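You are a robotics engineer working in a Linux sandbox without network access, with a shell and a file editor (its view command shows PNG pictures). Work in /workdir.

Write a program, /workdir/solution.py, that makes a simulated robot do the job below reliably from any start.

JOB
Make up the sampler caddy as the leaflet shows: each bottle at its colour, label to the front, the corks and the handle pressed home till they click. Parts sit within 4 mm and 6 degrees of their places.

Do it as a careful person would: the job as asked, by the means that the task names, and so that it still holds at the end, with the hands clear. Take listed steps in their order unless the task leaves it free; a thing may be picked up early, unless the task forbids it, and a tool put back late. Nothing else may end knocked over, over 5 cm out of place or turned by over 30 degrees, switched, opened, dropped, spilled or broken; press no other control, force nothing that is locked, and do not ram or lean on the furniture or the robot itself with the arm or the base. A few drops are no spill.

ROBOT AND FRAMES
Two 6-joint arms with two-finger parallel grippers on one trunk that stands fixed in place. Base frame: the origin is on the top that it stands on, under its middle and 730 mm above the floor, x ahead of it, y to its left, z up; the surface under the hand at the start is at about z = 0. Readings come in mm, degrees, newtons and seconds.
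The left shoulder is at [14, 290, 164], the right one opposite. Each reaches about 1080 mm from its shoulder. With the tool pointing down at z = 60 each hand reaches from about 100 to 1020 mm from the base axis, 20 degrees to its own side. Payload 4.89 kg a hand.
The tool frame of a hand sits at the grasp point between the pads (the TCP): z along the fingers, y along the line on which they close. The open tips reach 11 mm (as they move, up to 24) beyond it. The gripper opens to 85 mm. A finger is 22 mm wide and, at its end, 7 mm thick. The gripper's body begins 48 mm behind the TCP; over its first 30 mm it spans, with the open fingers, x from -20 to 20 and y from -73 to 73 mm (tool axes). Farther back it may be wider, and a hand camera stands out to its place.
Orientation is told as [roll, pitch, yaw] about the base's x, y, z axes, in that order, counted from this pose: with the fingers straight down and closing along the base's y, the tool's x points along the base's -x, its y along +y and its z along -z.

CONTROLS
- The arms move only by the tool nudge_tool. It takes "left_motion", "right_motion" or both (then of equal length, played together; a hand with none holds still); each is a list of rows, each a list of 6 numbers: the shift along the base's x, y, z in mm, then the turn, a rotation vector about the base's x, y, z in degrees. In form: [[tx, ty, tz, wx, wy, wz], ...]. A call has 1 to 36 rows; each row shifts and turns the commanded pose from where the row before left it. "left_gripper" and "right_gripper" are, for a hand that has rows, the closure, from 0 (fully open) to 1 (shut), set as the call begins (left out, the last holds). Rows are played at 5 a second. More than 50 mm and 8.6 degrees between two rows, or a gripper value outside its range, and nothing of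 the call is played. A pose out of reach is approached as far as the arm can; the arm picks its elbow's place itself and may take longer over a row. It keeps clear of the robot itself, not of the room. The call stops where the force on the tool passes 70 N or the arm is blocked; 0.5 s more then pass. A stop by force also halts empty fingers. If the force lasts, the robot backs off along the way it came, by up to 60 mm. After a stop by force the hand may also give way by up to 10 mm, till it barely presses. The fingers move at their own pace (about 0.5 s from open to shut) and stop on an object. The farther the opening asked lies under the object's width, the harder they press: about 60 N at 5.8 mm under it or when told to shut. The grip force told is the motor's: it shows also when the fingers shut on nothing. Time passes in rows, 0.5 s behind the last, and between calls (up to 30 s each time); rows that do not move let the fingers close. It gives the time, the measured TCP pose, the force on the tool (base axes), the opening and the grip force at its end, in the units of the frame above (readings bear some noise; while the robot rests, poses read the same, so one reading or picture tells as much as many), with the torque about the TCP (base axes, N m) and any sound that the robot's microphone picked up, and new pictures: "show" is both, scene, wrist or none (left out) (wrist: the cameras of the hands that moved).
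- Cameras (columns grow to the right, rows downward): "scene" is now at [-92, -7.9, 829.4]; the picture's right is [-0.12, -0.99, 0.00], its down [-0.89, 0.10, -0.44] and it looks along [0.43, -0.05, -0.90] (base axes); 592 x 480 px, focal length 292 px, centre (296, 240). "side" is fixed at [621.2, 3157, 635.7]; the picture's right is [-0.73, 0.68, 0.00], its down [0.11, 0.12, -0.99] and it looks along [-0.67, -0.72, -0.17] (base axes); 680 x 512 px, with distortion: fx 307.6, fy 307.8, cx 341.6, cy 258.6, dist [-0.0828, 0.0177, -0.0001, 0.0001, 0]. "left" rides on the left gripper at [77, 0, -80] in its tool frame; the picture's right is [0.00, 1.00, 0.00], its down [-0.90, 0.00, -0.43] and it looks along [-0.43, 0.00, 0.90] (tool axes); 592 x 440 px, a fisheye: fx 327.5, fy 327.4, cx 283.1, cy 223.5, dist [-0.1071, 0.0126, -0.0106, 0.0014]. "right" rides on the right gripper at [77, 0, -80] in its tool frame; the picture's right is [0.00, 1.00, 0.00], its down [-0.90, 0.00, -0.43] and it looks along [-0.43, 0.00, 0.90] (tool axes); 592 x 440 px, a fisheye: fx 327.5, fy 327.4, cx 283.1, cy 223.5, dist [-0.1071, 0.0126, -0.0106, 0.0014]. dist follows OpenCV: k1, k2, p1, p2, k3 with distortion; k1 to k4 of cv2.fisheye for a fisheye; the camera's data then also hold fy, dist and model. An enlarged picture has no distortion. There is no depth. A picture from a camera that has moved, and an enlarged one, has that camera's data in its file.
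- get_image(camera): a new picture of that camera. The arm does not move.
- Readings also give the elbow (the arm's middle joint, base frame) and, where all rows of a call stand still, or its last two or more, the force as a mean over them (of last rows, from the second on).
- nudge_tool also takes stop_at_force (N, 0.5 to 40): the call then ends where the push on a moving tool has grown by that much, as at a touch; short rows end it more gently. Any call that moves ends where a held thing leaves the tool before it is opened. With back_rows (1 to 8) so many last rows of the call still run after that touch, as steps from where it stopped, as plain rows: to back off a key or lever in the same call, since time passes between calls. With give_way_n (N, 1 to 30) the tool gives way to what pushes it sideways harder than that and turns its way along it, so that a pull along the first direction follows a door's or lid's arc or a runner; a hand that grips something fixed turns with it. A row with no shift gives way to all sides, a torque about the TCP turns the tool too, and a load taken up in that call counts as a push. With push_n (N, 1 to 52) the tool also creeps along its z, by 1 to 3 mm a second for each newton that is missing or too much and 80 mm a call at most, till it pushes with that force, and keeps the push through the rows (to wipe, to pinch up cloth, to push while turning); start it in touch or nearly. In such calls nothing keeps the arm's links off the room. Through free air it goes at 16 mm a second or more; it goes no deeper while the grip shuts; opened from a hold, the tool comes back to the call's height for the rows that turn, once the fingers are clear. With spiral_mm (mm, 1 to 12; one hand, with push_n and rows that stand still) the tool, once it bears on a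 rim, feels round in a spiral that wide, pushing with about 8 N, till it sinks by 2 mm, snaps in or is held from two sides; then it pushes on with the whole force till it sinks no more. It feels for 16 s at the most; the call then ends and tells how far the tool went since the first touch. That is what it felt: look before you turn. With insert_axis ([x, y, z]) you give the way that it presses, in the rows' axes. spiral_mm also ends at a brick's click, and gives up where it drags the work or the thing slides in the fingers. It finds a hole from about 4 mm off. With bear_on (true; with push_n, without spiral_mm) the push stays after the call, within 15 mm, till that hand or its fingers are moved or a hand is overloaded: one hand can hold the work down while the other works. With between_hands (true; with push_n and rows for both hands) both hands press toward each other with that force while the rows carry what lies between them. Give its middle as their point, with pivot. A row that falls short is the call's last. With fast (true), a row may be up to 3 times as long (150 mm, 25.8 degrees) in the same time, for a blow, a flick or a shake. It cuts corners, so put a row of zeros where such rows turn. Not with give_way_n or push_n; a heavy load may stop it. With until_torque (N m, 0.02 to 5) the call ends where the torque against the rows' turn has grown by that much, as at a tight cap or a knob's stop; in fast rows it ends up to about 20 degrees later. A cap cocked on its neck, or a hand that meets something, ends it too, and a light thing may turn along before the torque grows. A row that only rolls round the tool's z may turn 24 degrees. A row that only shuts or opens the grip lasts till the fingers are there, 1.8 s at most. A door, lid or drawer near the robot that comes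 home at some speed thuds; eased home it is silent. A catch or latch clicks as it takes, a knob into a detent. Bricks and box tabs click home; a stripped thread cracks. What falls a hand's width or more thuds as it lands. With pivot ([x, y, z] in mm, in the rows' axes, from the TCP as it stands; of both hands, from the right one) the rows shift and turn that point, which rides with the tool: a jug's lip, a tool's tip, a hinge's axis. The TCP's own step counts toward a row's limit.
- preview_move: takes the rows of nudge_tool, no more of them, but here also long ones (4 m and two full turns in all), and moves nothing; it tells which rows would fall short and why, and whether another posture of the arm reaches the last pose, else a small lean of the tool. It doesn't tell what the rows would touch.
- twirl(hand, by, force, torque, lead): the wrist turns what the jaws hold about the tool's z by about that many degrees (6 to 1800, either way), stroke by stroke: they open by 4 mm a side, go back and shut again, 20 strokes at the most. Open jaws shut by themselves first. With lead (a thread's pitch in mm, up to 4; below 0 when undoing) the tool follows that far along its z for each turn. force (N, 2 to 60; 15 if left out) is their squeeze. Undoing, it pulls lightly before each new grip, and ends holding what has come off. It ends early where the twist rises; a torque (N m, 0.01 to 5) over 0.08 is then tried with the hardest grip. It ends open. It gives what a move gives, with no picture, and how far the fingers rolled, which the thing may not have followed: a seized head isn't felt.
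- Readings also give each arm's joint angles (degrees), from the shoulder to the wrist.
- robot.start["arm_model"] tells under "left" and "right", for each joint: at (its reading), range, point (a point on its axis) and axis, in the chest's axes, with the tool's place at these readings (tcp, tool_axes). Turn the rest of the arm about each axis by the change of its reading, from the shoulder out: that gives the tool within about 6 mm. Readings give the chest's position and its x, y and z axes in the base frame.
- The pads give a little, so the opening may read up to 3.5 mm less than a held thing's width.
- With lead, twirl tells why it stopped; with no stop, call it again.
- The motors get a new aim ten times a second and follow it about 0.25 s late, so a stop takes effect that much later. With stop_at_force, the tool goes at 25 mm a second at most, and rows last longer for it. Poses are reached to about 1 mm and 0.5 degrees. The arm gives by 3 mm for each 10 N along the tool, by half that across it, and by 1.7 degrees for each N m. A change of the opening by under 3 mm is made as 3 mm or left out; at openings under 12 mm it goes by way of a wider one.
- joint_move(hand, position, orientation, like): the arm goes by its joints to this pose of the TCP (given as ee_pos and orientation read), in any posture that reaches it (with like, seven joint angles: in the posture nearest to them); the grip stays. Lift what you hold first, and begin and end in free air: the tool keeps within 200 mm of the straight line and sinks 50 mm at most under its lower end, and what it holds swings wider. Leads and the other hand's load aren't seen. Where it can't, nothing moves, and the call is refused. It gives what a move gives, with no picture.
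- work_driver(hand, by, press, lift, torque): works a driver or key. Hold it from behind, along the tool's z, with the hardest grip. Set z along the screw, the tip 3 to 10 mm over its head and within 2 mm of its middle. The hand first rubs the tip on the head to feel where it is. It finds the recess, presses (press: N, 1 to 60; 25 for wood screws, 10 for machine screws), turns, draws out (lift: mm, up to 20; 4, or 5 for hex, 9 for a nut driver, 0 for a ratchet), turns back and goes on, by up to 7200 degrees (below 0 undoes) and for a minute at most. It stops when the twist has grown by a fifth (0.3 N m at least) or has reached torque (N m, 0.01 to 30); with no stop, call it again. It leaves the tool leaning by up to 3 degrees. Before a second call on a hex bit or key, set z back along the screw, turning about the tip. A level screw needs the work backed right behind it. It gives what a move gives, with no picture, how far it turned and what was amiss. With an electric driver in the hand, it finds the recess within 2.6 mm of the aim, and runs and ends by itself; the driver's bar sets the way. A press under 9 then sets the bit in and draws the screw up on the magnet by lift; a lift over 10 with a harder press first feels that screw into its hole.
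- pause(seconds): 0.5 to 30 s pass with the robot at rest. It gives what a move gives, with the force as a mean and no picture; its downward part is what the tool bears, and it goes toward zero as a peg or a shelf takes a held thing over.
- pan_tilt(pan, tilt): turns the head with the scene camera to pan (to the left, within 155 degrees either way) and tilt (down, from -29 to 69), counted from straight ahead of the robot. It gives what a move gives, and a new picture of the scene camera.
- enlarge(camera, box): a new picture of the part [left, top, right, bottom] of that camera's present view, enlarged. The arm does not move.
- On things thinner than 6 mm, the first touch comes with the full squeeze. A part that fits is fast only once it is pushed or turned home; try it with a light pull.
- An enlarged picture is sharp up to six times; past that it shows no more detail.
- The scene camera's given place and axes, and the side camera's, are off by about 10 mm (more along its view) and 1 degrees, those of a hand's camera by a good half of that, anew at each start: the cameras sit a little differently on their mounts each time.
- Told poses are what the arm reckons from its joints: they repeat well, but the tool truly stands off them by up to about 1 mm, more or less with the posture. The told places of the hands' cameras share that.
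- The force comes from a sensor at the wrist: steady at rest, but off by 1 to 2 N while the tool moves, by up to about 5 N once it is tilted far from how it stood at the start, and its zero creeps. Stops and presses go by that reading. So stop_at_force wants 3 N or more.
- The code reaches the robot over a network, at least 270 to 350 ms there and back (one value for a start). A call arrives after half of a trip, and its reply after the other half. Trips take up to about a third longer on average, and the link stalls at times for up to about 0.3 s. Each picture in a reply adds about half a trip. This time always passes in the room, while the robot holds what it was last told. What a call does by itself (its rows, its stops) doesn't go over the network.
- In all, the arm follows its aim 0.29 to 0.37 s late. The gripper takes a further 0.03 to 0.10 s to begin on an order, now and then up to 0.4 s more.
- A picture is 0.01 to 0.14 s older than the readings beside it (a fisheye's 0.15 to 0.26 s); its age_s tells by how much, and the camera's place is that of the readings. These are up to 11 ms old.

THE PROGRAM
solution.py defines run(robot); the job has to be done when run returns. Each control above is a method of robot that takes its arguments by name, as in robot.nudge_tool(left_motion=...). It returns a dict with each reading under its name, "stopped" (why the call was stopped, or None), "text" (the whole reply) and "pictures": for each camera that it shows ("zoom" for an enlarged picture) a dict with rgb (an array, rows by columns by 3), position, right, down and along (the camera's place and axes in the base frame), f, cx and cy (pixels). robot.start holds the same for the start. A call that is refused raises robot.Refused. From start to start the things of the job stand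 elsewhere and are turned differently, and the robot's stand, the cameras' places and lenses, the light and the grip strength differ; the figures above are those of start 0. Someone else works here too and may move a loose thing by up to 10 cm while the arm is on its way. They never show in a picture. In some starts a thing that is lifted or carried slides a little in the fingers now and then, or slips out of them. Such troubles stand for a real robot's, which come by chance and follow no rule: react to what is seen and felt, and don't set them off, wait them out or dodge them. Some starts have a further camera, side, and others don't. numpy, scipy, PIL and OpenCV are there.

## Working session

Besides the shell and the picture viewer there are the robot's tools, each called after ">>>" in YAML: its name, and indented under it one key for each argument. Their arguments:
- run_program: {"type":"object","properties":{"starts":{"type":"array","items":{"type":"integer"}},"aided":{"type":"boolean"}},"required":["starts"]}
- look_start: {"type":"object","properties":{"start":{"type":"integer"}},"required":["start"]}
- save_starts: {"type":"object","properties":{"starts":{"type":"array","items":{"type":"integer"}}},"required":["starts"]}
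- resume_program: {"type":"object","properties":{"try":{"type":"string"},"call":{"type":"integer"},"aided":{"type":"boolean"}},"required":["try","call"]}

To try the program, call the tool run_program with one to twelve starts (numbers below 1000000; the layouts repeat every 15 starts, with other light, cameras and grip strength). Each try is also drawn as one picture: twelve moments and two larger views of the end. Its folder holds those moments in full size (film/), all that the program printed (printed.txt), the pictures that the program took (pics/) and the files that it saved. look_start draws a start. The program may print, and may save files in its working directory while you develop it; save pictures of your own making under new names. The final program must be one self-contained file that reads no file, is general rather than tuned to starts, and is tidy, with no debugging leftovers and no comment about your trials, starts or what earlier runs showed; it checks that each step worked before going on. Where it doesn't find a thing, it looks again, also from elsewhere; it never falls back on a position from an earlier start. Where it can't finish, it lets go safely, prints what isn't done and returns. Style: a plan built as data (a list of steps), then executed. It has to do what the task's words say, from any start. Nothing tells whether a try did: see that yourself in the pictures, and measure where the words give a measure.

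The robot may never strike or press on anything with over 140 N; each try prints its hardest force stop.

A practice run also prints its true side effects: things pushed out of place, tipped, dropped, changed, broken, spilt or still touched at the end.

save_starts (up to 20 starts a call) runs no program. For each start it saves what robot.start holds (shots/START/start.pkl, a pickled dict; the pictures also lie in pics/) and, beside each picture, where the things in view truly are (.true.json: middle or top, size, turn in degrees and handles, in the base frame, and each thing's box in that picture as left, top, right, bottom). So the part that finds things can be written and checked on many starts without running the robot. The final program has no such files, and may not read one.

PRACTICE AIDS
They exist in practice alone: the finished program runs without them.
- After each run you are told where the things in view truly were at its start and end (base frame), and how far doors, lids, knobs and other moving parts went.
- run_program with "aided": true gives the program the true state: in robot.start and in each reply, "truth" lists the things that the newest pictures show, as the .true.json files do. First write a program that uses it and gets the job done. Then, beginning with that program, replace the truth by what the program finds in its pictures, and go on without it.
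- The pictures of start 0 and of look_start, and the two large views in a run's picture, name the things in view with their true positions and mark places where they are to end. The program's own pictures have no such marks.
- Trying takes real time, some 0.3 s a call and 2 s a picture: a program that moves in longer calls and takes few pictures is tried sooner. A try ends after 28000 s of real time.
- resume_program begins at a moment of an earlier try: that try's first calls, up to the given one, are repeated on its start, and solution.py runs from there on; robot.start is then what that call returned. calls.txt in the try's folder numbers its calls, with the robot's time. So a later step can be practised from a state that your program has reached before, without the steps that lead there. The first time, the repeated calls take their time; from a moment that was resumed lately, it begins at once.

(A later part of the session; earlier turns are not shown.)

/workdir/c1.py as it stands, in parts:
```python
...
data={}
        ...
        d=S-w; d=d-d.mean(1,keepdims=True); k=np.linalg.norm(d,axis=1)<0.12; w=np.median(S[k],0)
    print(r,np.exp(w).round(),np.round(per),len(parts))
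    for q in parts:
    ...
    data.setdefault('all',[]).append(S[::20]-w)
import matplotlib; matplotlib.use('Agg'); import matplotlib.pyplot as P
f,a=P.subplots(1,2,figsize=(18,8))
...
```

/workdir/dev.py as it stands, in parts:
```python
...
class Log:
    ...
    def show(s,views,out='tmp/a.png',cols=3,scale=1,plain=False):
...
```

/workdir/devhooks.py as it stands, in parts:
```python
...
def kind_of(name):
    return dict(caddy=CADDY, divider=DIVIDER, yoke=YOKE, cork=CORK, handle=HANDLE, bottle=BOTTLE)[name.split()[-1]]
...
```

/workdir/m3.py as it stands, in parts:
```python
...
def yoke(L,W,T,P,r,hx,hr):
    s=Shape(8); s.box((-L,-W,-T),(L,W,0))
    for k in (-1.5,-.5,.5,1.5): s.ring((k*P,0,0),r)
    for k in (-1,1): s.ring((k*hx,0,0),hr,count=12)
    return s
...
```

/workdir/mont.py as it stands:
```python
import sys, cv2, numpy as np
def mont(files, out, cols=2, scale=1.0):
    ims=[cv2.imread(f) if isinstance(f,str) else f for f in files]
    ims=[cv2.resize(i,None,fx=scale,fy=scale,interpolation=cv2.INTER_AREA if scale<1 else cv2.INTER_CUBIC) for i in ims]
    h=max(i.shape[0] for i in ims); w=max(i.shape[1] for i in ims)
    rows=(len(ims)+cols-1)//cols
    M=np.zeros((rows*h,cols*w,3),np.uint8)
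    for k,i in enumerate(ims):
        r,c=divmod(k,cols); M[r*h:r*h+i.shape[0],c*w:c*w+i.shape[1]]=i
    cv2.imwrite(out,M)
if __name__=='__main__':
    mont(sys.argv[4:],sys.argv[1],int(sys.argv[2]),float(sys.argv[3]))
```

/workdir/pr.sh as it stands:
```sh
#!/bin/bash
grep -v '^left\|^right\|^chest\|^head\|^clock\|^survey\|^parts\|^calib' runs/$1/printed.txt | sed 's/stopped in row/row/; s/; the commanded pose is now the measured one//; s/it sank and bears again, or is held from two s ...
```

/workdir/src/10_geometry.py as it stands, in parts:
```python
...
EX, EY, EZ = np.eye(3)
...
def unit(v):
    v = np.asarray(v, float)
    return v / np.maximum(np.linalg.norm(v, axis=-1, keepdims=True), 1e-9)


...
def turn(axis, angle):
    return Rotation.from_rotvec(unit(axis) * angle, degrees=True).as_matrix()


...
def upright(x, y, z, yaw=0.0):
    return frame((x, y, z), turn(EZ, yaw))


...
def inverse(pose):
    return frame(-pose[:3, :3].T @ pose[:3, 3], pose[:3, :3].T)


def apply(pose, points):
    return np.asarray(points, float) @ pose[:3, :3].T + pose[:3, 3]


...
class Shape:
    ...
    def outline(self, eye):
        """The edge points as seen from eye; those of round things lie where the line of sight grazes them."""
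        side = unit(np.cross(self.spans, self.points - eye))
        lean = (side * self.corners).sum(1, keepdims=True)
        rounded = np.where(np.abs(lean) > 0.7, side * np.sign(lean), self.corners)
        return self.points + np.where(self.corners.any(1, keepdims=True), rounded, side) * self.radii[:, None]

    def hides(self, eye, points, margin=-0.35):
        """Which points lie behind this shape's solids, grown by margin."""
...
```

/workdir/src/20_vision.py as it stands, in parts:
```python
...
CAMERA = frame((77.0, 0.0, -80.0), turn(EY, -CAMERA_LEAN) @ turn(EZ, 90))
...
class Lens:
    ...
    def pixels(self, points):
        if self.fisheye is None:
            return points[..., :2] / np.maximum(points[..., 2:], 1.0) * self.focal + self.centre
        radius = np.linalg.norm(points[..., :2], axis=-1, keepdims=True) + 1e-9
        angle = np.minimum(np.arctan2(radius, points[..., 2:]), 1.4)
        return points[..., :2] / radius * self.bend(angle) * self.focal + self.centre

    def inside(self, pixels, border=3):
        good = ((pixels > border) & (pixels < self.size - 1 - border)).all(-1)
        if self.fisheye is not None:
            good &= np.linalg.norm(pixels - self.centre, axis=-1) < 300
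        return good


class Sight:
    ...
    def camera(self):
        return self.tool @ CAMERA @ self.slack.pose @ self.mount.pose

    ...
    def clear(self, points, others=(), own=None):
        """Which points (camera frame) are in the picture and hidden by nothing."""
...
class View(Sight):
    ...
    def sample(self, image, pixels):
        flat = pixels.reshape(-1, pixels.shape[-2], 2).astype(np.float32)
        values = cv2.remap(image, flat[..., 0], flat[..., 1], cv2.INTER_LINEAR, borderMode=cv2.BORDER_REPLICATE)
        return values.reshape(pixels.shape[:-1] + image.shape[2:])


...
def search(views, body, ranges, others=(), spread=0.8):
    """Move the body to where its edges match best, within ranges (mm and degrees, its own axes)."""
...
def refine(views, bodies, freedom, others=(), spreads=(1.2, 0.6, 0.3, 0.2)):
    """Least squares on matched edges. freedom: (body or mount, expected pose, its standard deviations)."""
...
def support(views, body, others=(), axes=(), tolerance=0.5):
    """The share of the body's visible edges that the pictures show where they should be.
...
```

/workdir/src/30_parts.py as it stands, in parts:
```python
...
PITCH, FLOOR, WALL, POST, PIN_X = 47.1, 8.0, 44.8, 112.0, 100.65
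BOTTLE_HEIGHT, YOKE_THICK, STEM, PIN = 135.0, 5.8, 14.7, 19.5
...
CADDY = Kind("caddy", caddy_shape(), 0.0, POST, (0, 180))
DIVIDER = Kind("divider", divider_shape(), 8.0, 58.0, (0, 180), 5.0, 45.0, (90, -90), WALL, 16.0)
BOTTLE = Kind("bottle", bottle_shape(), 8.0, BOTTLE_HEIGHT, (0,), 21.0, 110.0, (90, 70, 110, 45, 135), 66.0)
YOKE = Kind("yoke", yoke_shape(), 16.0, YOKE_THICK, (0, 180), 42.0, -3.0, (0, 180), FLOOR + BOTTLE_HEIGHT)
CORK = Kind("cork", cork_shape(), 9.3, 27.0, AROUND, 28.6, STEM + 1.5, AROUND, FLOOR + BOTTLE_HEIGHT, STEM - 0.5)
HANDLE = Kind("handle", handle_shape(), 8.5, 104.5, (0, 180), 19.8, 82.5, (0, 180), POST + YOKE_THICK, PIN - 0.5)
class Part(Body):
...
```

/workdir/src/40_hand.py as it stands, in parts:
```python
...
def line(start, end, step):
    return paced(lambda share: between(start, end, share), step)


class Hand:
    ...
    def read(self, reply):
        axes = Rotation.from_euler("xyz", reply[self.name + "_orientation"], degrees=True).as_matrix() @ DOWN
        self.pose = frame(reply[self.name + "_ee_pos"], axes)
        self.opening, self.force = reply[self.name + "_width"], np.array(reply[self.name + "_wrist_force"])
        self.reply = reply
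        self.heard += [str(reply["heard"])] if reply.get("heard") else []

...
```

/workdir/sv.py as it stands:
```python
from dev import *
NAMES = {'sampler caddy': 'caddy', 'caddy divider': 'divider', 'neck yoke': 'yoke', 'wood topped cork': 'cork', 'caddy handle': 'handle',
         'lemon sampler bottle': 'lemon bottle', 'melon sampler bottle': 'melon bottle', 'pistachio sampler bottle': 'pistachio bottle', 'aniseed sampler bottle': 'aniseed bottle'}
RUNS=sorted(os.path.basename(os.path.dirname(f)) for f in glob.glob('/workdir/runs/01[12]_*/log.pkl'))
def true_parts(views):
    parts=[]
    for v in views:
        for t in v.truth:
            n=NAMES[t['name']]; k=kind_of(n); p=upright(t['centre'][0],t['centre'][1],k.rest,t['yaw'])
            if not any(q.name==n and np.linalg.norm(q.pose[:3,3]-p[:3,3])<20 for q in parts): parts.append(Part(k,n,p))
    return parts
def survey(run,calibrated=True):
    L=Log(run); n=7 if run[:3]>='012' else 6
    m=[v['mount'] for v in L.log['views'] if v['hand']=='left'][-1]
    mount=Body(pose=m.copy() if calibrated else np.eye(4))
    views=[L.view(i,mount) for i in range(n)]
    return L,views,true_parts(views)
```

```bash
cd /workdir && cat > plot.py <<'EOF'
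import numpy as np, cv2
COL=dict(all=(170,170,170),caddy=(200,40,0),divider=(120,170,210),yoke=(0,200,220),cork=(20,20,90),handle=(200,0,200))
COL.update({'lemon bottle':(0,130,130),'melon bottle':(0,110,255),'pistachio bottle':(0,170,0),'aniseed bottle':(255,200,0)})
def scatter(sets,xr,yr,size=800):
    im=np.full((size,size,3),255,np.uint8); f=lambda x,y:(int((x-xr[0])/(xr[1]-xr[0])*size),int((yr[1]-y)/(yr[1]-yr[0])*size))
    for x in np.arange(np.ceil(xr[0]*4)/4,xr[1],.25): cv2.line(im,f(x,yr[0]),f(x,yr[1]),(230,230,230)); cv2.putText(im,'%g'%x,(f(x,0)[0],size-4),0,.4,(0,0,0))
    for y in np.arange(np.ceil(yr[0]*4)/4,yr[1],.25): cv2.line(im,f(xr[0],y),f(xr[1],y),(230,230,230)); cv2.putText(im,'%g'%y,(2,f(0,y)[1]),0,.4,(0,0,0))
    for k,(n,(X,Y)) in enumerate(sets.items()):
        c=COL.get(n,(0,0,0))
        for x,y in zip(X,Y): cv2.circle(im,f(x,y),1,c,-1)
        cv2.putText(im,n,(50,20+16*k),0,.5,c,2)
    return im
EOF
python3 - <<'EOF'
s=open('/workdir/c1.py').read(); s=s[:s.index('import matplotlib')].replace("    print(r,","    0 and print(r,")
s+='''
from plot import *
D={n:np.vstack(data[n]) for n in ['all']+[k for k in data if k!='all']}
A={n:(d[:,0]-d[:,1],(d[:,0]+d[:,1])/2-d[:,2]) for n,d in D.items()}; B={n:(d[:,0]-d[:,1],d.max(1)) for n,d in D.items()}
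cv2.imwrite('tmp/a.png',np.hstack([scatter(A,(-1.2,1.2),(-1.6,2.2)),scatter(B,(-1.2,1.2),(-1.8,.9))]))
'''
open('/workdir/c1.py','w').write(s)
EOF
python3 c1.py
```

```text
(no output)
```

View /workdir/tmp/a.png

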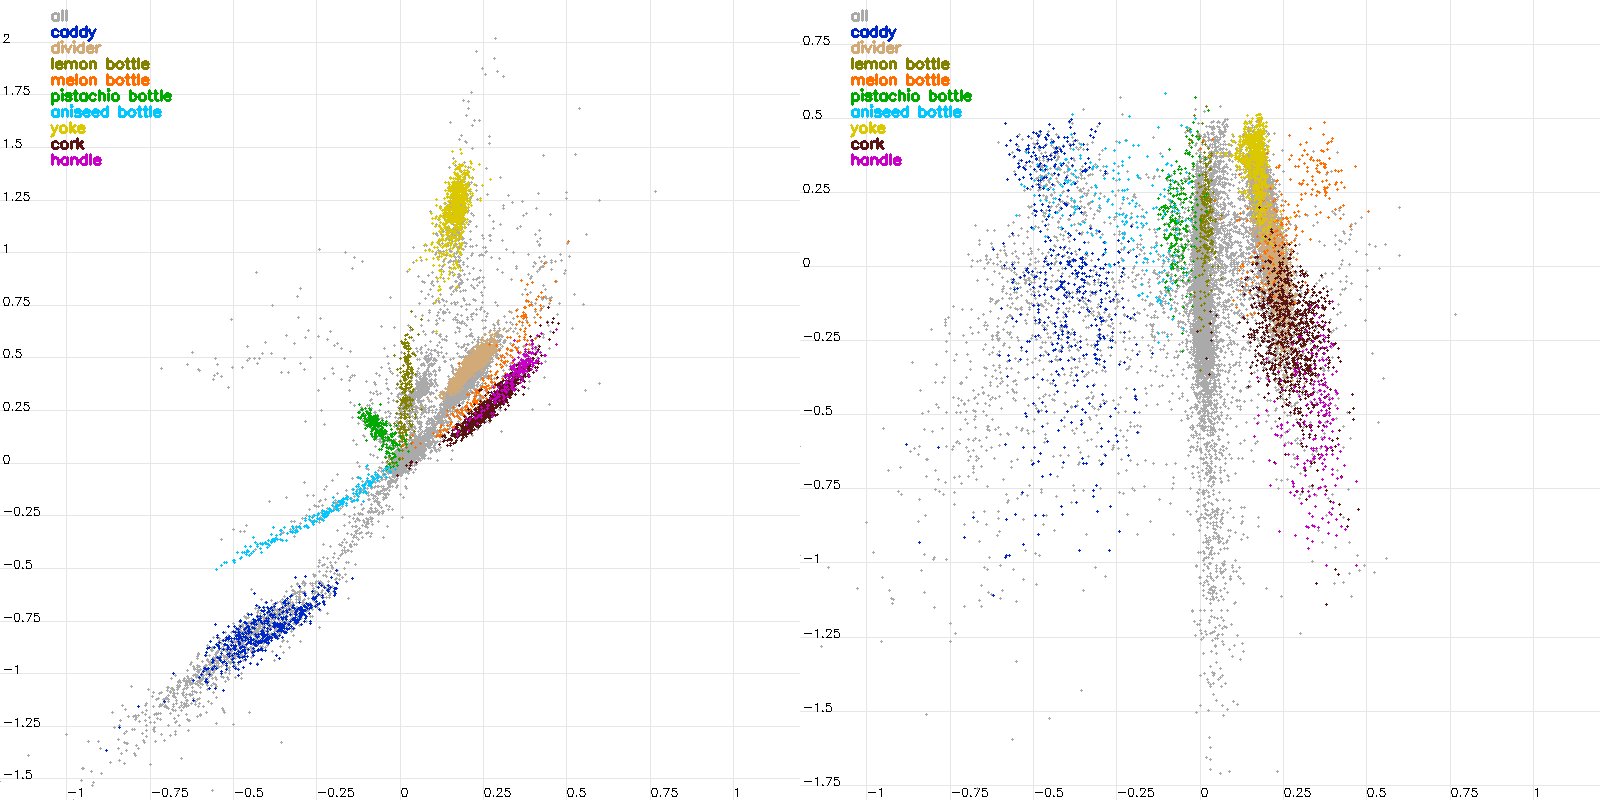

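```bash
cd /workdir
cat > src/50_find.py <<'EOF'


# ---------------------------------------------------------------- finding parts

CELL = 2.0
TINTS = {  # the palest and the deepest shade, as (red - green, yellow - blue) in log units against the table
    "caddy": ((-0.2, -0.55), (-0.9, -1.42)), "yoke": ((0.14, 0.85), (0.19, 1.5)),
    "pale wood": ((0.12, 0.27), (0.29, 0.6)), "cork": ((0.15, 0.12), (0.4, 0.48)), "grip": ((0.2, 0.19), (0.48, 0.66)),
    "orange": ((0.22, 0.32), (0.5, 0.98)), "yellow": ((0.01, 0.2), (0.03, 0.9)),
    "green": ((-0.05, 0.11), (-0.16, 0.33)), "blue": ((-0.12, -0.12), (-0.65, -0.58)),
}


def chroma(rgb):
    red, green, blue = np.moveaxis(np.log(rgb.astype(np.float32) + 4), -1, 0)
    return np.stack([red - green, (red + green) / 2 - blue], -1)


def white_of(views):
    """The colour cast: the commonest shade near grey, which is the table's."""
    shades = np.vstack([chroma(view.rgb[60:280:3, 120:470:3]).reshape(-1, 2) for view in views])
    white = np.zeros(2)
    for radius in (0.25, 0.2, 0.15, 0.1, 0.1, 0.1):
        white = np.median(shades[np.linalg.norm(shades - white, axis=1) < radius], axis=0)
    return white


def likeness(shades, tint):
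    """From 0 to 1, how well these white-balanced shades suit a tint."""
    (pale, deep), shades = np.multiply(TINTS[tint], (2, 1)), shades * (2, 1)
    share = np.clip((shades - pale) @ (deep - pale) / np.square(deep - pale).sum(), 0, 1)
    nearest = pale + share[..., None] * (deep - pale)
    miss = np.linalg.norm(shades - nearest, axis=-1) / (0.035 + 0.065 * np.linalg.norm(nearest, axis=-1))
    return (1 / (1 + miss ** 4)).astype(np.float32)


def uncovered(view):
    """A mask of the pixels that show the room rather than the gripper."""
    mask = view.lens.inside(np.dstack(np.meshgrid(*map(np.arange, view.lens.size))), 6).astype(np.float32)
    back = inverse(CAMERA @ view.mount.pose)
    for low, high in view.gripper.boxes:
        corners = view.lens.pixels(apply(back, list(itertools.product(*zip(low - 2, high + 2)))))
        cv2.fillConvexPoly(mask, cv2.convexHull(np.clip(corners, -3000, 3000).astype(np.int32)), 0)
    return mask


class TopView:
    """Several views merged into maps of level planes; only what lies in such a plane is sharp in its map."""

    def __init__(self, views, low, high):
        self.views, self.low = views, np.array(low, float)
        self.grid = np.dstack(np.meshgrid(*[np.arange(a, b, CELL) for a, b in zip(low, high)], indexing="ij"))
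        self.masks = [uncovered(view) for view in views]
        self.shades = [chroma(cv2.GaussianBlur(view.rgb, (0, 0), 1)) - view.hand.white for view in views]

    def merge(self, height, images, convert):
        total, weights = 0, 0.03
        coarse = np.dstack([self.grid, np.full(self.grid.shape[:2], height)])[2::5, 2::5]
        for view, mask, image in zip(self.views, self.masks, images):
            local = apply(inverse(view.camera()), coarse)
            steep = ((view.camera()[2, 3] - height) / np.linalg.norm(local, axis=2)) ** 3
            maps = cv2.resize(np.dstack([view.lens.pixels(local), steep]), None, fx=5, fy=5)
            weight = view.sample(mask, maps[..., :2]) * maps[..., 2]
            total, weights = total + weight * convert(view.sample(image, maps[..., :2])), weights + weight
        return total / weights

    def tint(self, height, tint):
        return self.merge(height, [likeness(shades, tint) for shades in self.shades], lambda image: image)

    def edges(self, height):
        """Complex numbers: their angle is twice that of the edge's normal, their size its distinctness."""
        def field(image):
            slope = cv2.Scharr(image, -1, 0, 1, scale=1 / 32) + 1j * cv2.Scharr(image, -1, 1, 0, scale=1 / 32)
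            return np.square(slope).sum(2) / (np.square(np.abs(slope)).sum(2) + 0.04 ** 2)
        return self.merge(height, [view.log for view in self.views], field)

    def gather(self, image, cells, offsets):
        steps = np.rint(offsets[:, :2] / CELL).astype(int)
        rows, columns = (np.clip(cells[:, k, None] + steps[:, k], 0, image.shape[k] - 1) for k in (0, 1))
        return image[rows, columns]

    def candidates(self, kind, tint, stance, count):
        """The likeliest poses, well apart, of a part that rests in this stance."""
        shape, eye = kind.shape, apply(inverse(stance), (0, 0, 5000))
        points = shape.outline(eye)
        spans = unit(shape.spans) @ stance[:3, :3].T
        keep = ~shape.hides(eye, points) & (np.abs(spans[:, 2]) < 0.4) & ~shape.facing.any(1)
        points, spans, cores = apply(stance, points[keep]), spans[keep], apply(stance, kind.cores)
        layers = [np.abs(points[:, 2] - level) <= 4 for level in np.unique(np.round(points[:, 2] / 8) * 8)]
        layers = [(self.edges(points[layer, 2].mean()), points[layer], spans[layer])
                  for layer in layers if layer.mean() > 0.08]
        paint = self.tint(cores[:, 2].mean(), tint)
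        cells = np.argwhere(cv2.dilate(paint, np.ones((5, 5))) > 0.4)
        if not len(cells):
            return []
        yaws = np.arange(0, 360 / (1 + (stance[2, 2] > 0.99)), np.degrees(2.5 / np.abs(points[:, :2]).max()))
        scores = np.zeros((len(yaws), len(cells)))
        for score, yaw in zip(scores, yaws):
            axes = turn(EZ, yaw).T
            colour = self.gather(paint, cells, cores @ axes).mean(1)
            good = colour > 0.3
            for field, at, along in layers:
                normals = np.conj(np.square(along @ axes @ (1j, -1, 0)))
                score[good] += (self.gather(field, cells[good], at @ axes) @ normals).real
            score *= np.minimum(colour, 0.8) / sum(len(at) for _, at, _ in layers)
        best, turns, found = scores.max(0), yaws[scores.argmax(0)], []
        while len(found) < count and best.max() > 0.03:
            k = best.argmax()
            found.append((upright(*(self.low + cells[k] * CELL), 0, turns[k]) @ stance, best[k]))
            best[np.linalg.norm(cells - cells[k], axis=1) * CELL < 12] = 0
        return found
EOF
python3 - <<'EOF'
import re
p='/workdir/src/30_parts.py'; s=open(p).read()
s+='''CADDY.cores = [(x, y, 40) for x in (-100, -60, -20, 20, 60, 100) for y in (-22, 0, 22)]
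DIVIDER.cores = [(0, y, 55) for y in (-18, 0, 18)]
BOTTLE.cores = [(x, y, 80) for x in (-12, 0, 12) for y in (-12, 0, 12) if x or y]
YOKE.cores = [(x, y, YOKE_THICK) for x in (-90, -PITCH, 0, PITCH, 90) for y in (-14, 0, 14)]
CORK.cores = [(x, y, 27) for x in (-7, 0, 7) for y in (-7, 0, 7)]
HANDLE.cores = [(x, y, 94.5) for x in (-38, -19, 0, 19, 38) for y in (-4, 4)]
'''
open(p,'w').write(s)
EOF
cat > f1.py <<'EOF'
from sv import *
import time
TN={'caddy':'caddy','yoke':'yoke','divider':'pale wood','cork':'cork','handle':'grip','lemon bottle':'yellow','melon bottle':'orange','pistachio bottle':'green','aniseed bottle':'blue'}
for r in (sys.argv[1:] or RUNS):
    L,views,parts=survey(r); w=white_of(views)
    for v in views: v.hand.white=w
    t0=time.time(); T=TopView(views,(0,-560),(600,560)); out=''
    for n,t in TN.items():
        k=kind_of(n); tp=[p for p in parts if p.name==n]
        c=T.candidates(k,t,upright(0,0,k.rest),len(tp)+2); out+=' %s:'%n[:4]
        for pose,s in c:
            d=min(np.linalg.norm(pose[:2,3]-p.pose[:2,3]) for p in tp); out+=(' %02d' if d<4 else ' ~%02d' if d<10 else ' (%02d)')%(100*s)
    print(r[4:],'%.1fs'%(time.time()-t0),out,flush=True)
EOF
python3 f1.py
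```

```text
start1 5.3s  cadd: ~51 (37) (36) yoke: ~59 (36) (36) divi: ~37 32 ~30 (28) (27) cork: 62 ~60 59 ~56 (20) (14) hand: 51 (26) (24) lemo: ~35 (11) (11) melo: ~31 (14) (10) pist: ~46 (16) (08) anis: ~27 (09) (09)
start12 5.1s  cadd: 56 (41) (37) yoke: 62 (35) (30) divi: 39 35 35 (27) (26) cork: 61 61 59 58 (14) (11) hand: 54 (29) (26) lemo: 37 (10) (09) melo: 19 (16) (14) pist: 36 (10) (03) anis: 32 (10) (09)
start2 5.3s  cadd: 57 (39) (38) yoke: 70 (43) (42) divi: 37 37 35 (30) (26) cork: 63 63 61 59 (13) (11) hand: 54 (24) (24) lemo: 42 (16) (14) melo: 28 (12) (10) pist: 42 (09) (07) anis: 41 (14) (13)
start5 4.9s  cadd: 56 (40) (39) yoke: 69 (42) (42) divi: 42 38 36 (27) ~27 cork: 60 58 58 54 (15) (13) hand: 52 (25) (24) lemo: 34 (18) (16) melo: 29 (17) (13) pist: 45 (14) (07) anis: 38 (13) (13)
start6 4.1s  cadd: 56 (37) (37) yoke: 71 (42) (42) divi: 37 34 33 (25) (25) cork: 58 58 (18) (17) 13 (09) hand: 47 (26) (25) lemo: 33 (11) (10) melo: 28 (14) (12) pist: 38 (08) (07) anis: 51 (13) (12)
start7 4.4s  cadd: 56 (42) (38) yoke: 69 (42) (40) divi: 41 40 34 (27) (25) cork: 61 58 53 51 (12) (09) hand: 53 (25) (24) lemo: 46 (11) (11) melo: 24 (22) (14) pist: 39 (09) (08) anis: 43 (12) (12)
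start16 4.5s  cadd: 55 (39) (38) yoke: 70 (38) (36) divi: 41 40 39 (30) (29) cork: 60 60 57 55 (13) (11) hand: 50 (28) (23) lemo: 33 (07) (05) melo: 23 (14) (11) pist: 34 (08) (07) anis: 37 (11) (11)
start17 5.6s  cadd: 55 (39) (38) yoke: 69 (43) (42) divi: 39 36 31 (29) (27) cork: 61 60 58 55 (13) (12) hand: 56 (25) (23) lemo: 45 (07) (07) melo: 27 (13) (10) pist: 35 (07) (05) anis: 39 (14) (14)
start18 5.3s  cadd: 51 (35) (34) yoke: 71 (41) (41) divi: 35 35 (31) (31) 30 cork: 59 57 55 52 (13) (12) hand: 52 (31) (28) lemo: 40 (11) (09) melo: 29 (13) (12) pist: 36 (08) (06) anis: 46 (11) (09)
start19 5.5s  cadd: 54 (38) (38) yoke: 72 (43) (42) divi: 39 38 34 (28) (28) cork: 60 60 54 54 (17) (13) hand: 47 (26) (26) lemo: 37 (15) (08) melo: 24 (13) (11) pist: 44 (09) (09) anis: 42 (13) (13)
start21 5.0s  cadd: 56 (38) (38) yoke: 72 (44) (43) divi: 36 33 31 (27) (26) cork: 60 60 57 32 (17) (11) hand: 50 (28) (26) lemo: 42 (11) (05) melo: ~17 (16) (14) pist: 39 (08) (06) anis: 54 (12) (11)
start23 5.1s  cadd: 57 (41) (38) yoke: 71 (43) (42) divi: 40 34 32 (28) (27) cork: 57 56 54 46 (17) (13) hand: 50 (27) (25) lemo: 40 (13) (09) melo: 37 (15) (11) pist: 39 (11) (05) anis: 48 (14) (12)
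start24 5.5s  cadd: 58 (43) (40) yoke: 71 (44) (43) divi: 41 39 33 (31) (29) cork: 61 60 55 50 (14) (11) hand: 55 (32) (28) lemo: 37 (07) (06) melo: 30 (13) (13) pist: 32 (06) (03) anis: 43 (14) (11)
start25 5.7s  cadd: 55 (41) (37) yoke: 71 (41) (41) divi: 34 33 32 (29) (28) cork: 63 61 57 56 (17) (13) hand: 50 (27) (26) lemo: 37 (11) (10) melo: 33 (11) (10) pist: 43 (06) (05) anis: 45 (10) (09)
start26 5.0s  cadd: 54 (38) (37) yoke: 68 (42) (41) divi: 40 38 36 (30) (26) cork: 61 60 57 57 (15) (14) hand: 51 (33) (26) lemo: 42 (16) (07) melo: 30 (15) (11) pist: 36 (07) (06) anis: 45 (10) (10)
start28 5.4s  cadd: 56 (39) (38) yoke: 72 (44) (42) divi: 43 38 37 (30) (30) cork: 57 54 52 52 (20) (16) hand: 51 (32) (27) lemo: 35 (10) (10) melo: 34 (18) (14) pist: 42 (08) (05) anis: 41 (12) (12)
start29 5.7s  cadd: 57 (39) (39) yoke: 70 (41) (39) divi: 39 39 32 (28) (26) cork: 62 61 58 53 (16) (11) hand: 50 (24) (24) lemo: 39 (09) (09) melo: 32 (11) (10) pist: 41 (06) (05) anis: 44 (11) (10)
```

```bash
cd /workdir && cat > f2.py <<'EOF'
from sv import *
import time
TN={'caddy':'caddy','yoke':'yoke','handle':'grip','lemon bottle':'yellow','melon bottle':'orange','pistachio bottle':'green','aniseed bottle':'blue','cork':'cork','divider':'pale wood'}
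for r in (sys.argv[1:] or RUNS[1:]):
    L,views,parts=survey(r); w=white_of(views)
    for v in views: v.hand.white=w
    t0=time.time(); T=TopView(views,(0,-560),(600,560)); out=''; known=[]
    for n,t in TN.items():
        k=kind_of(n); tp=[p for p in parts if p.name==n]
        c=T.candidates(k,t,upright(0,0,k.rest),len(tp)+2+2*(k is DIVIDER)); out+=' %s:'%n[:4]; new=[]
        for pose,s in c:
            p=Part(k,n,pose); spin=0 if k is CORK else 400/np.abs(k.shape.points[:,:2]).max()*.4
            search(views,p,[3,3,0,0,0,spin],known,1.0)
            refine(views,[p],[(p,p.pose,[2,2,.3,.05,.05,spin+.01])],known,(1.2,.7))
            q=support(views,p,known,(0,1),1.0)
            d=min(np.linalg.norm(p.pose[:2,3]-u.pose[:2,3]) for u in tp); out+=(' %02d' if d<1.5 else ' ~%02d' if d<6 else ' (%02d)')%(100*q)
            if d<6: new.append(p)
        known+=new
    print(r[9:],'%.0fs'%(time.time()-t0),out,flush=True)
EOF
python3 f2.py
```

```text
12 8s  cadd: 82 (31) (31) yoke: 84 (60) (56) hand: 68 (18) (25) lemo: 41 (29) (22) melo: 42 (23) (28) pist: 36 (25) (21) anis: 40 (14) (18) cork: 84 82 81 82 (18) ~36 divi: 50 45 46 (10) (10) (09) (21)
2 9s  cadd: 80 (29) (27) yoke: 81 (60) (52) hand: 69 (25) (23) lemo: 35 (25) (28) melo: ~36 (23) (24) pist: ~38 (21) (21) anis: 37 (21) (24) cork: 82 81 83 88 (48) ~35 divi: 53 38 54 (28) (27) (24) (18)
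5 8s  cadd: 62 (27) (24) yoke: 64 (44) (46) hand: ~58 (24) (18) lemo: ~35 (25) (21) melo: ~28 (14) (33) pist: 30 (18) (25) anis: ~49 (17) (15) cork: 71 74 82 76 (24) ~25 divi: ~39 ~42 40 (15) (20) (20) (21)
6 8s  cadd: 84 (31) (30) yoke: 84 (55) (58) hand: 68 (24) (22) lemo: 33 (19) (24) melo: ~32 (20) (23) pist: 39 (21) (20) anis: 43 (11) (18) cork: 89 90 (20) (24) 46 (25) divi: 41 57 51 (30) (15) (08) (26)
7 8s  cadd: 71 (31) (27) yoke: ~72 (48) (56) hand: ~59 (21) (29) lemo: 34 (26) (17) melo: ~44 (34) (17) pist: ~21 (23) (19) anis: ~36 (15) (20) cork: ~80 80 ~67 70 (23) ~24 divi: 42 ~48 ~52 (31) (29) (13) (06)
16 9s  cadd: 71 (31) (30) yoke: 86 (56) (54) hand: 66 (21) (23) lemo: 35 (20) (25) melo: ~41 (25) (21) pist: 43 (24) (24) anis: 38 (21) (19) cork: 79 77 82 82 (36) (19) divi: 64 62 52 (29) (42) (40) (33)
17 10s  cadd: 63 (23) (22) yoke: 72 (49) (58) hand: 71 (22) (14) lemo: ~33 (26) (23) melo: ~36 (26) (14) pist: 40 (26) (26) anis: 27 (17) (18) cork: 65 65 69 71 (30) ~33 divi: 33 42 44 (16) (15) (30) (02)
18 9s  cadd: 52 (34) (31) yoke: 75 (53) (57) hand: 76 (25) (22) lemo: 44 (29) (21) melo: ~29 ~14 (28) pist: 41 (25) (26) anis: ~32 (15) (13) cork: 78 75 74 70 (22) (22) divi: 59 49 (31) (25) 62 (07) (15)
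19 9s  cadd: 64 (33) (26) yoke: ~72 (55) (58) hand: ~56 (20) (16) lemo: ~26 (20) (24) melo: ~38 (22) (25) pist: ~32 (21) (26) anis: ~35 (18) (17) cork: 69 75 ~74 ~78 ~22 ~22 divi: 45 ~33 ~26 (08) (21) (22) (29)
21 9s  cadd: 74 (29) (27) yoke: 78 (51) (57) hand: 57 (27) (23) lemo: 36 (23) (21) melo: 32 (19) (21) pist: 40 (19) (21) anis: 42 (16) (12) cork: 78 86 78 81 (20) (23) divi: 49 38 54 (29) (32) (04) (26)
23 9s  cadd: 79 (29) (28) yoke: 82 (56) (61) hand: 63 (24) (20) lemo: ~31 (22) (27) melo: 42 (17) (16) pist: 35 (16) (33) anis: 37 (18) (15) cork: 78 87 89 63 (26) (29) divi: 45 51 62 (21) (20) (28) (24)
24 9s  cadd: 73 (28) (26) yoke: 83 (55) (55) hand: 74 (16) (22) lemo: 33 (23) (26) melo: 40 (31) (14) pist: 42 (20) (15) anis: 43 (15) (17) cork: 64 72 80 72 (16) (21) divi: 66 52 51 (15) (30) (31) (16)
25 9s  cadd: 64 (23) (21) yoke: 67 (52) (42) hand: 55 (22) (22) lemo: 34 (18) (20) melo: ~33 (21) (19) pist: 32 (22) (20) anis: 38 (17) (11) cork: 77 68 74 74 (14) (18) divi: 43 44 46 (18) (15) (08) (08)
26 9s  cadd: 83 (32) (27) yoke: 86 (55) (66) hand: 72 (28) (18) lemo: 40 (26) (32) melo: 31 (28) (17) pist: 42 (27) (20) anis: 28 (20) (18) cork: 82 86 81 89 (33) (30) divi: 57 59 49 (31) (19) (28) (22)
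28 10s  cadd: 76 (27) (27) yoke: 79 (58) (57) hand: 68 (19) (23) lemo: 27 (22) (24) melo: ~32 (27) (16) pist: 34 (23) (25) anis: ~28 (17) (15) cork: 76 74 76 82 (25) ~19 divi: 55 46 44 (10) (18) (13) (14)
29 9s  cadd: 72 (25) (27) yoke: 75 (55) (52) hand: 62 (24) (15) lemo: 30 (24) (18) melo: 38 (27) (16) pist: ~38 (24) (22) anis: ~29 (15) (16) cork: 80 72 84 80 ~24 ~37 divi: 49 50 44 (19) (12) (14) (23)
```

```bash
cd /workdir && cat > l1.py <<'EOF'
from sv import *
rows=[]
for r in sys.argv[1:]:
    L,views,parts=survey(r); w=white_of(views)
    views+=[L.view(i,views[0].mount) for i in range(7,11)]
    row=[]
    for p in sorted([p for p in parts if p.kind is BOTTLE],key=lambda p:p.name):
        for k in range(4):
            g=np.array([[(x,-20.4,z) for x in np.linspace(-22,22,66)] for z in np.linspace(95,30,98)])
            pose=p.pose@upright(0,0,0,90*k); best=(0,np.zeros((98,66,3),np.uint8))
            for v in views:
                pl=inverse(v.camera())@pose; loc=apply(pl,g); px=v.lens.pixels(loc); eye=inverse(pl)[:3,3]
                ok=v.clear(loc[15:80:6,10:56:6].reshape(-1,3),parts,p).mean()
                a=px[30,33]-px[73,33]; b=px[50,55]-px[50,11]; area=abs(a[0]*b[1]-a[1]*b[0])*(eye[1]<-20.4)*(ok>.7)
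                if area>best[0]: best=(area,v.sample(v.rgb,px))
            im=cv2.cvtColor(best[1],cv2.COLOR_RGB2BGR); cv2.putText(im,'%d'%best[0],(2,10),0,.4,(255,255,255)); row.append(np.pad(im,((0,4),(0,3+12*(k==3)),(0,0))))
    c=[p for p in parts if p.kind is CADDY][0]
    g=np.array([[(x,-30,z) for x in np.linspace(-110,110,330)] for z in np.linspace(55,-10,98)]); best=(0,None)
    for v in views:
        pl=inverse(v.camera())@c.pose; loc=apply(pl,g); px=v.lens.pixels(loc); eye=inverse(pl)[:3,3]
        ok=v.clear(loc[20:70:6,30:300:6].reshape(-1,3)).mean(); a=px[20,165]-px[72,165]; b=px[50,200]-px[50,130]; area=abs(a[0]*b[1]-a[1]*b[0])*(eye[1]<-30)*(ok>.8)
        if area>best[0]: best=(area,v.sample(v.rgb,px))
    im=cv2.cvtColor(best[1],cv2.COLOR_RGB2BGR); cv2.putText(im,'%d'%best[0],(2,10),0,.4,(255,255,255)); row.append(np.pad(im,((0,4),(0,0),(0,0))))
    rows.append(np.hstack(row))
cv2.imwrite('tmp/a.png',np.vstack(rows))
EOF
python3 l1.py 012_start16 012_start17 012_start18 012_start19 012_start21 012_start23 012_start24 012_start25 012_start26 012_start28 012_start29
```

```text
(no output)
```

View /workdir/tmp/a.png

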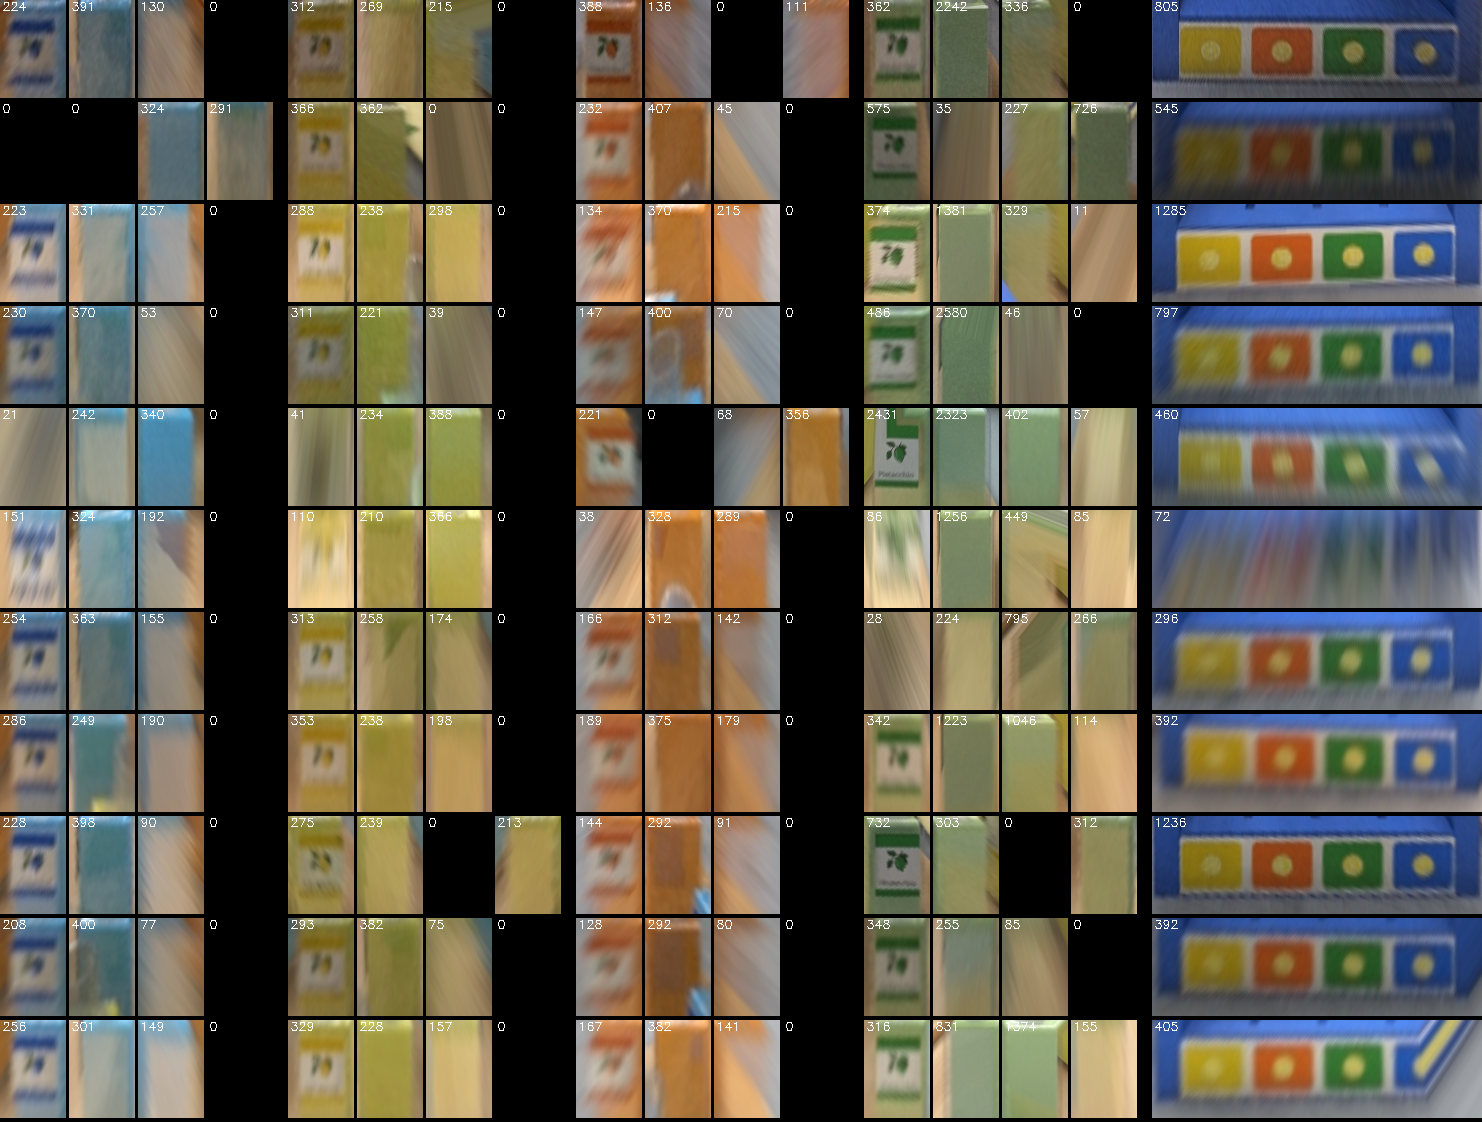

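```bash
cd /workdir && python3 - <<'EOF'
import json,glob
for s in range(15):
    T={}
    for f in glob.glob(f'shots/{s}/**/*.true.json',recursive=True):
        d=json.load(open(f)); d=d if isinstance(d,list) else d.get('things',d)
        for t in d: T.setdefault(t['name'],t)
    if s==0: print(list(T))
    e=[t for n,t in T.items() if 'leaflet' in n or 'easel' in n]
    c=T['sampler caddy']; 
    import pickle; st=pickle.load(open(f'shots/{s}/start.pkl','rb'))
    print(s,[(t['centre'],t['size'],t['yaw']) for t in e],c['centre'][:2],'scene',[round(v) for v in st['pictures']['scene']['position']], 'head' if 'head pan, tilt' in st else '')
EOF
./pr.sh 012_start18 200 | grep -A24 'choose melon' | cut -c1-190; ./pr.sh 012_start23 200 | tail -8
```

```text
['sampler caddy', 'caddy divider', 'lemon sampler bottle', 'melon sampler bottle', 'pistachio sampler bottle', 'aniseed sampler bottle', 'neck yoke', 'wood topped cork', 'caddy handle', 'sampler leaflet', 'lemon print tea towel']
0 [([581.0, -79.0, 133.0], [420.0, 193.0, 265.0], -92.0)] [359.0, -109.0] scene [-92, -8, 829] head
1 [([616.0, -32.0, 133.0], [420.0, 193.0, 265.0], -88.0)] [375.0, -27.0] scene [291, 3249, 770] 
2 [([582.0, -133.0, 133.0], [420.0, 193.0, 265.0], -95.0)] [320.0, -89.0] scene [436, 2828, 1608] 
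3 [([594.0, -43.0, 133.0], [420.0, 193.0, 265.0], -74.0)] [360.0, -31.0] scene [-90, -1, 831] head
4 [([604.0, -60.0, 133.0], [420.0, 193.0, 265.0], -96.0)] [331.0, -24.0] scene [-88, 2, 832] head
5 [([560.0, -165.0, 133.0], [420.0, 193.0, 265.0], -103.0)] [338.0, -62.0] scene [780, 2996, 1496] 
6 [([513.0, -60.0, 133.0], [420.0, 193.0, 265.0], -71.0)] [287.0, -57.0] scene [-96, -6, 826] head
7 [([542.0, -61.0, 133.0], [420.0, 193.0, 265.0], -90.0)] [302.0, -22.0] scene [-88, -9, 833] head
8 [([518.0, -42.0, 133.0], [420.0, 193.0, 265.0], -75.0)] [284.0, -93.0] scene [-93, 1, 828] head
9 [([573.0, 6.0, 133.0], [420.0, 193.0, 265.0], -76.0)] [324.0, -29.0] scene [-94, 4, 828] head
10 [([616.0, -89.0, 133.0], [420.0, 193.0, 265.0], -81.0)] [369.0, -74.0] scene [-87, -2, 833] head
11 [([565.0, 46.0, 133.0], [420.0, 193.0, 265.0], -84.0)] [353.0, -17.0] scene [-83, 14, 839] head
12 [] [345.0, -12.0] scene [-90, 13, 832] head
13 [] [341.0, -61.0] scene [-90, 4, 830] head
14 [([579.0, -63.0, 133.0], [420.0, 193.0, 265.0], -94.0)] [334.0, -88.0] scene [290, 2827, 1599] 
choose melon bottle 1.76 left (90, 25, 0) True
 [240] v29 rest melon bottle q=1.00 [257.07 348.91 8. ] vs truth [ 0.07 -0.08 -0.5 ] yaw -0.2 tilt 0
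 grasp error [-0.64 0.19 0.2 0.21 -0. 0.19] 20.8 48.7
 fits 74 67 51 60 73 61 64 53 38 39 41 41 37 32 36 33 27
 [251] v30 held melon bottle q=0.74 [362.84 -7.93 172.4 ] moved [-0.11 0.3 -0.05 -0.22 -0.2 -0.48] vs truth [0.42 0.42 0.9 ] yaw 5.0 tilt 0
 [251] v30 rest caddy q=0.90 [360.41 -32.27 -0.06] vs truth [ 0.38 -0.27 -0.06] yaw 0.5 tilt 0
 fits 98 98 91 75 85 76 77 69 49 58 59 60 63 59 42 45 28
 [259] v31 held melon bottle q=0.99 [361.91 -8.5 80.36] moved [ 0.18 0. 0.06 -0.28 0.01 -0.02] vs truth [1.01 1.14 0.86] yaw 5.5 tilt 1
 [259] v31 rest caddy q=1.00 [360.64 -34.24 -0.06] vs truth [ 0.6 -2.24 -0.06] yaw 0.6 tilt 0
 entry offset [-0.23 0.29 63.22 0.31 0.12 -0.13]
 depth 58.85621433513674 [-0.5 -0.4 -1.1]
 fits 97 87 90 80 76 84 76 64 49 54 57 59 54 46 38 32 30
 [263] v32 held melon bottle q=0.98 [362.15 -12.09 66.87] moved [ 0.08 -0.08 0.02 -0.45 0.03 2.51] vs truth [0.35 0.32 0.37] yaw 3.0 tilt 1
 depth seen 58.86808126216417
 [282] left at [367.8 -13.4 203.2] off [0.6 1.3 0.2 0.31 0.37 0.77] f [1.2 0.5 5.4] w 20.8 {'went': [-0.5, -1.0, -0.1]}
 SPIRAL 58.632479361123075 [1.2 0.5 5.4]
 fits 72 69 62 62 53 59 51 43 39 49 41 37 36 40 42 33 28
 fits 72 83 89
 [285] v33 held melon bottle q=0.89 [357.55 -9.99 173.22] moved [ 1.54 -0.05 -1.55 -0.88 1.31 1.15] vs truth [-2.53 0.67 2.69] yaw 1.1 tilt 0
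 [285] v33 rest caddy q=0.97 [360.46 -32.08 -0.06] vs truth [ 0.42 -0.09 -0.06] yaw 0.5 tilt 0
 fits 88 95 87 71 80 71 65 51 55 50 57 57 59 54 39 43 58
 [292] v34 held melon bottle q=0.88 [362.27 -8.14 79.35] moved [ 0.06 -0.14 0.06 -0.13 -0.01 0.2 ] vs truth [-2.82 0.55 2.85] yaw 1.3 tilt 1
 [292] v34 rest caddy q=1.00 [360.13 -32.22 -0.06] vs truth [ 0.08 -0.22 -0.06] yaw 0.7 tilt 0
 entry offset [ 0.24 0.77 62.9 0.26 -0.02 0.19]
 depth 38.74844809310247 [-0.7 0.2 -1. ]
 [303] v35 placed pistachio bottle q=0.58 [260.96 -87.69 8.77] moved [ 0.36 -0. 0.89 -0.25 -0.14 0.05] vs truth [0.08 1.09 0.27] yaw 0.6 tilt 0
choose aniseed bottle 3.45 left (70, 25, 0) True
 [310] v36 rest aniseed bottle q=0.94 [185.08 232.6 8. ] vs truth [ 0.08 -0.4 -0.5 ] yaw -0.1 tilt 0
 grasp error [-0.15 -0.11 0.32 0.33 0.1 0.16] 20.4 48.0
 [324] left at [182.3 -71.1 308.8] off [ 8.39 -45.4 -0.29 1.55 -0.52 -8.23] f [ 0.7 0.6 -2.7] w 20.4 {}
RETRY: the left hand did not get through: None
holding 20.4 [183.86 -69.41 172.18] None
gave up: the left hand did not get through: None
```

```bash
cd /workdir && python3 -c "
from dev import *
L=Log('012_start18'); L.show([29,30,31,32,33,34],'tmp/a.png',3,1)"
```

```text
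(no output)
```

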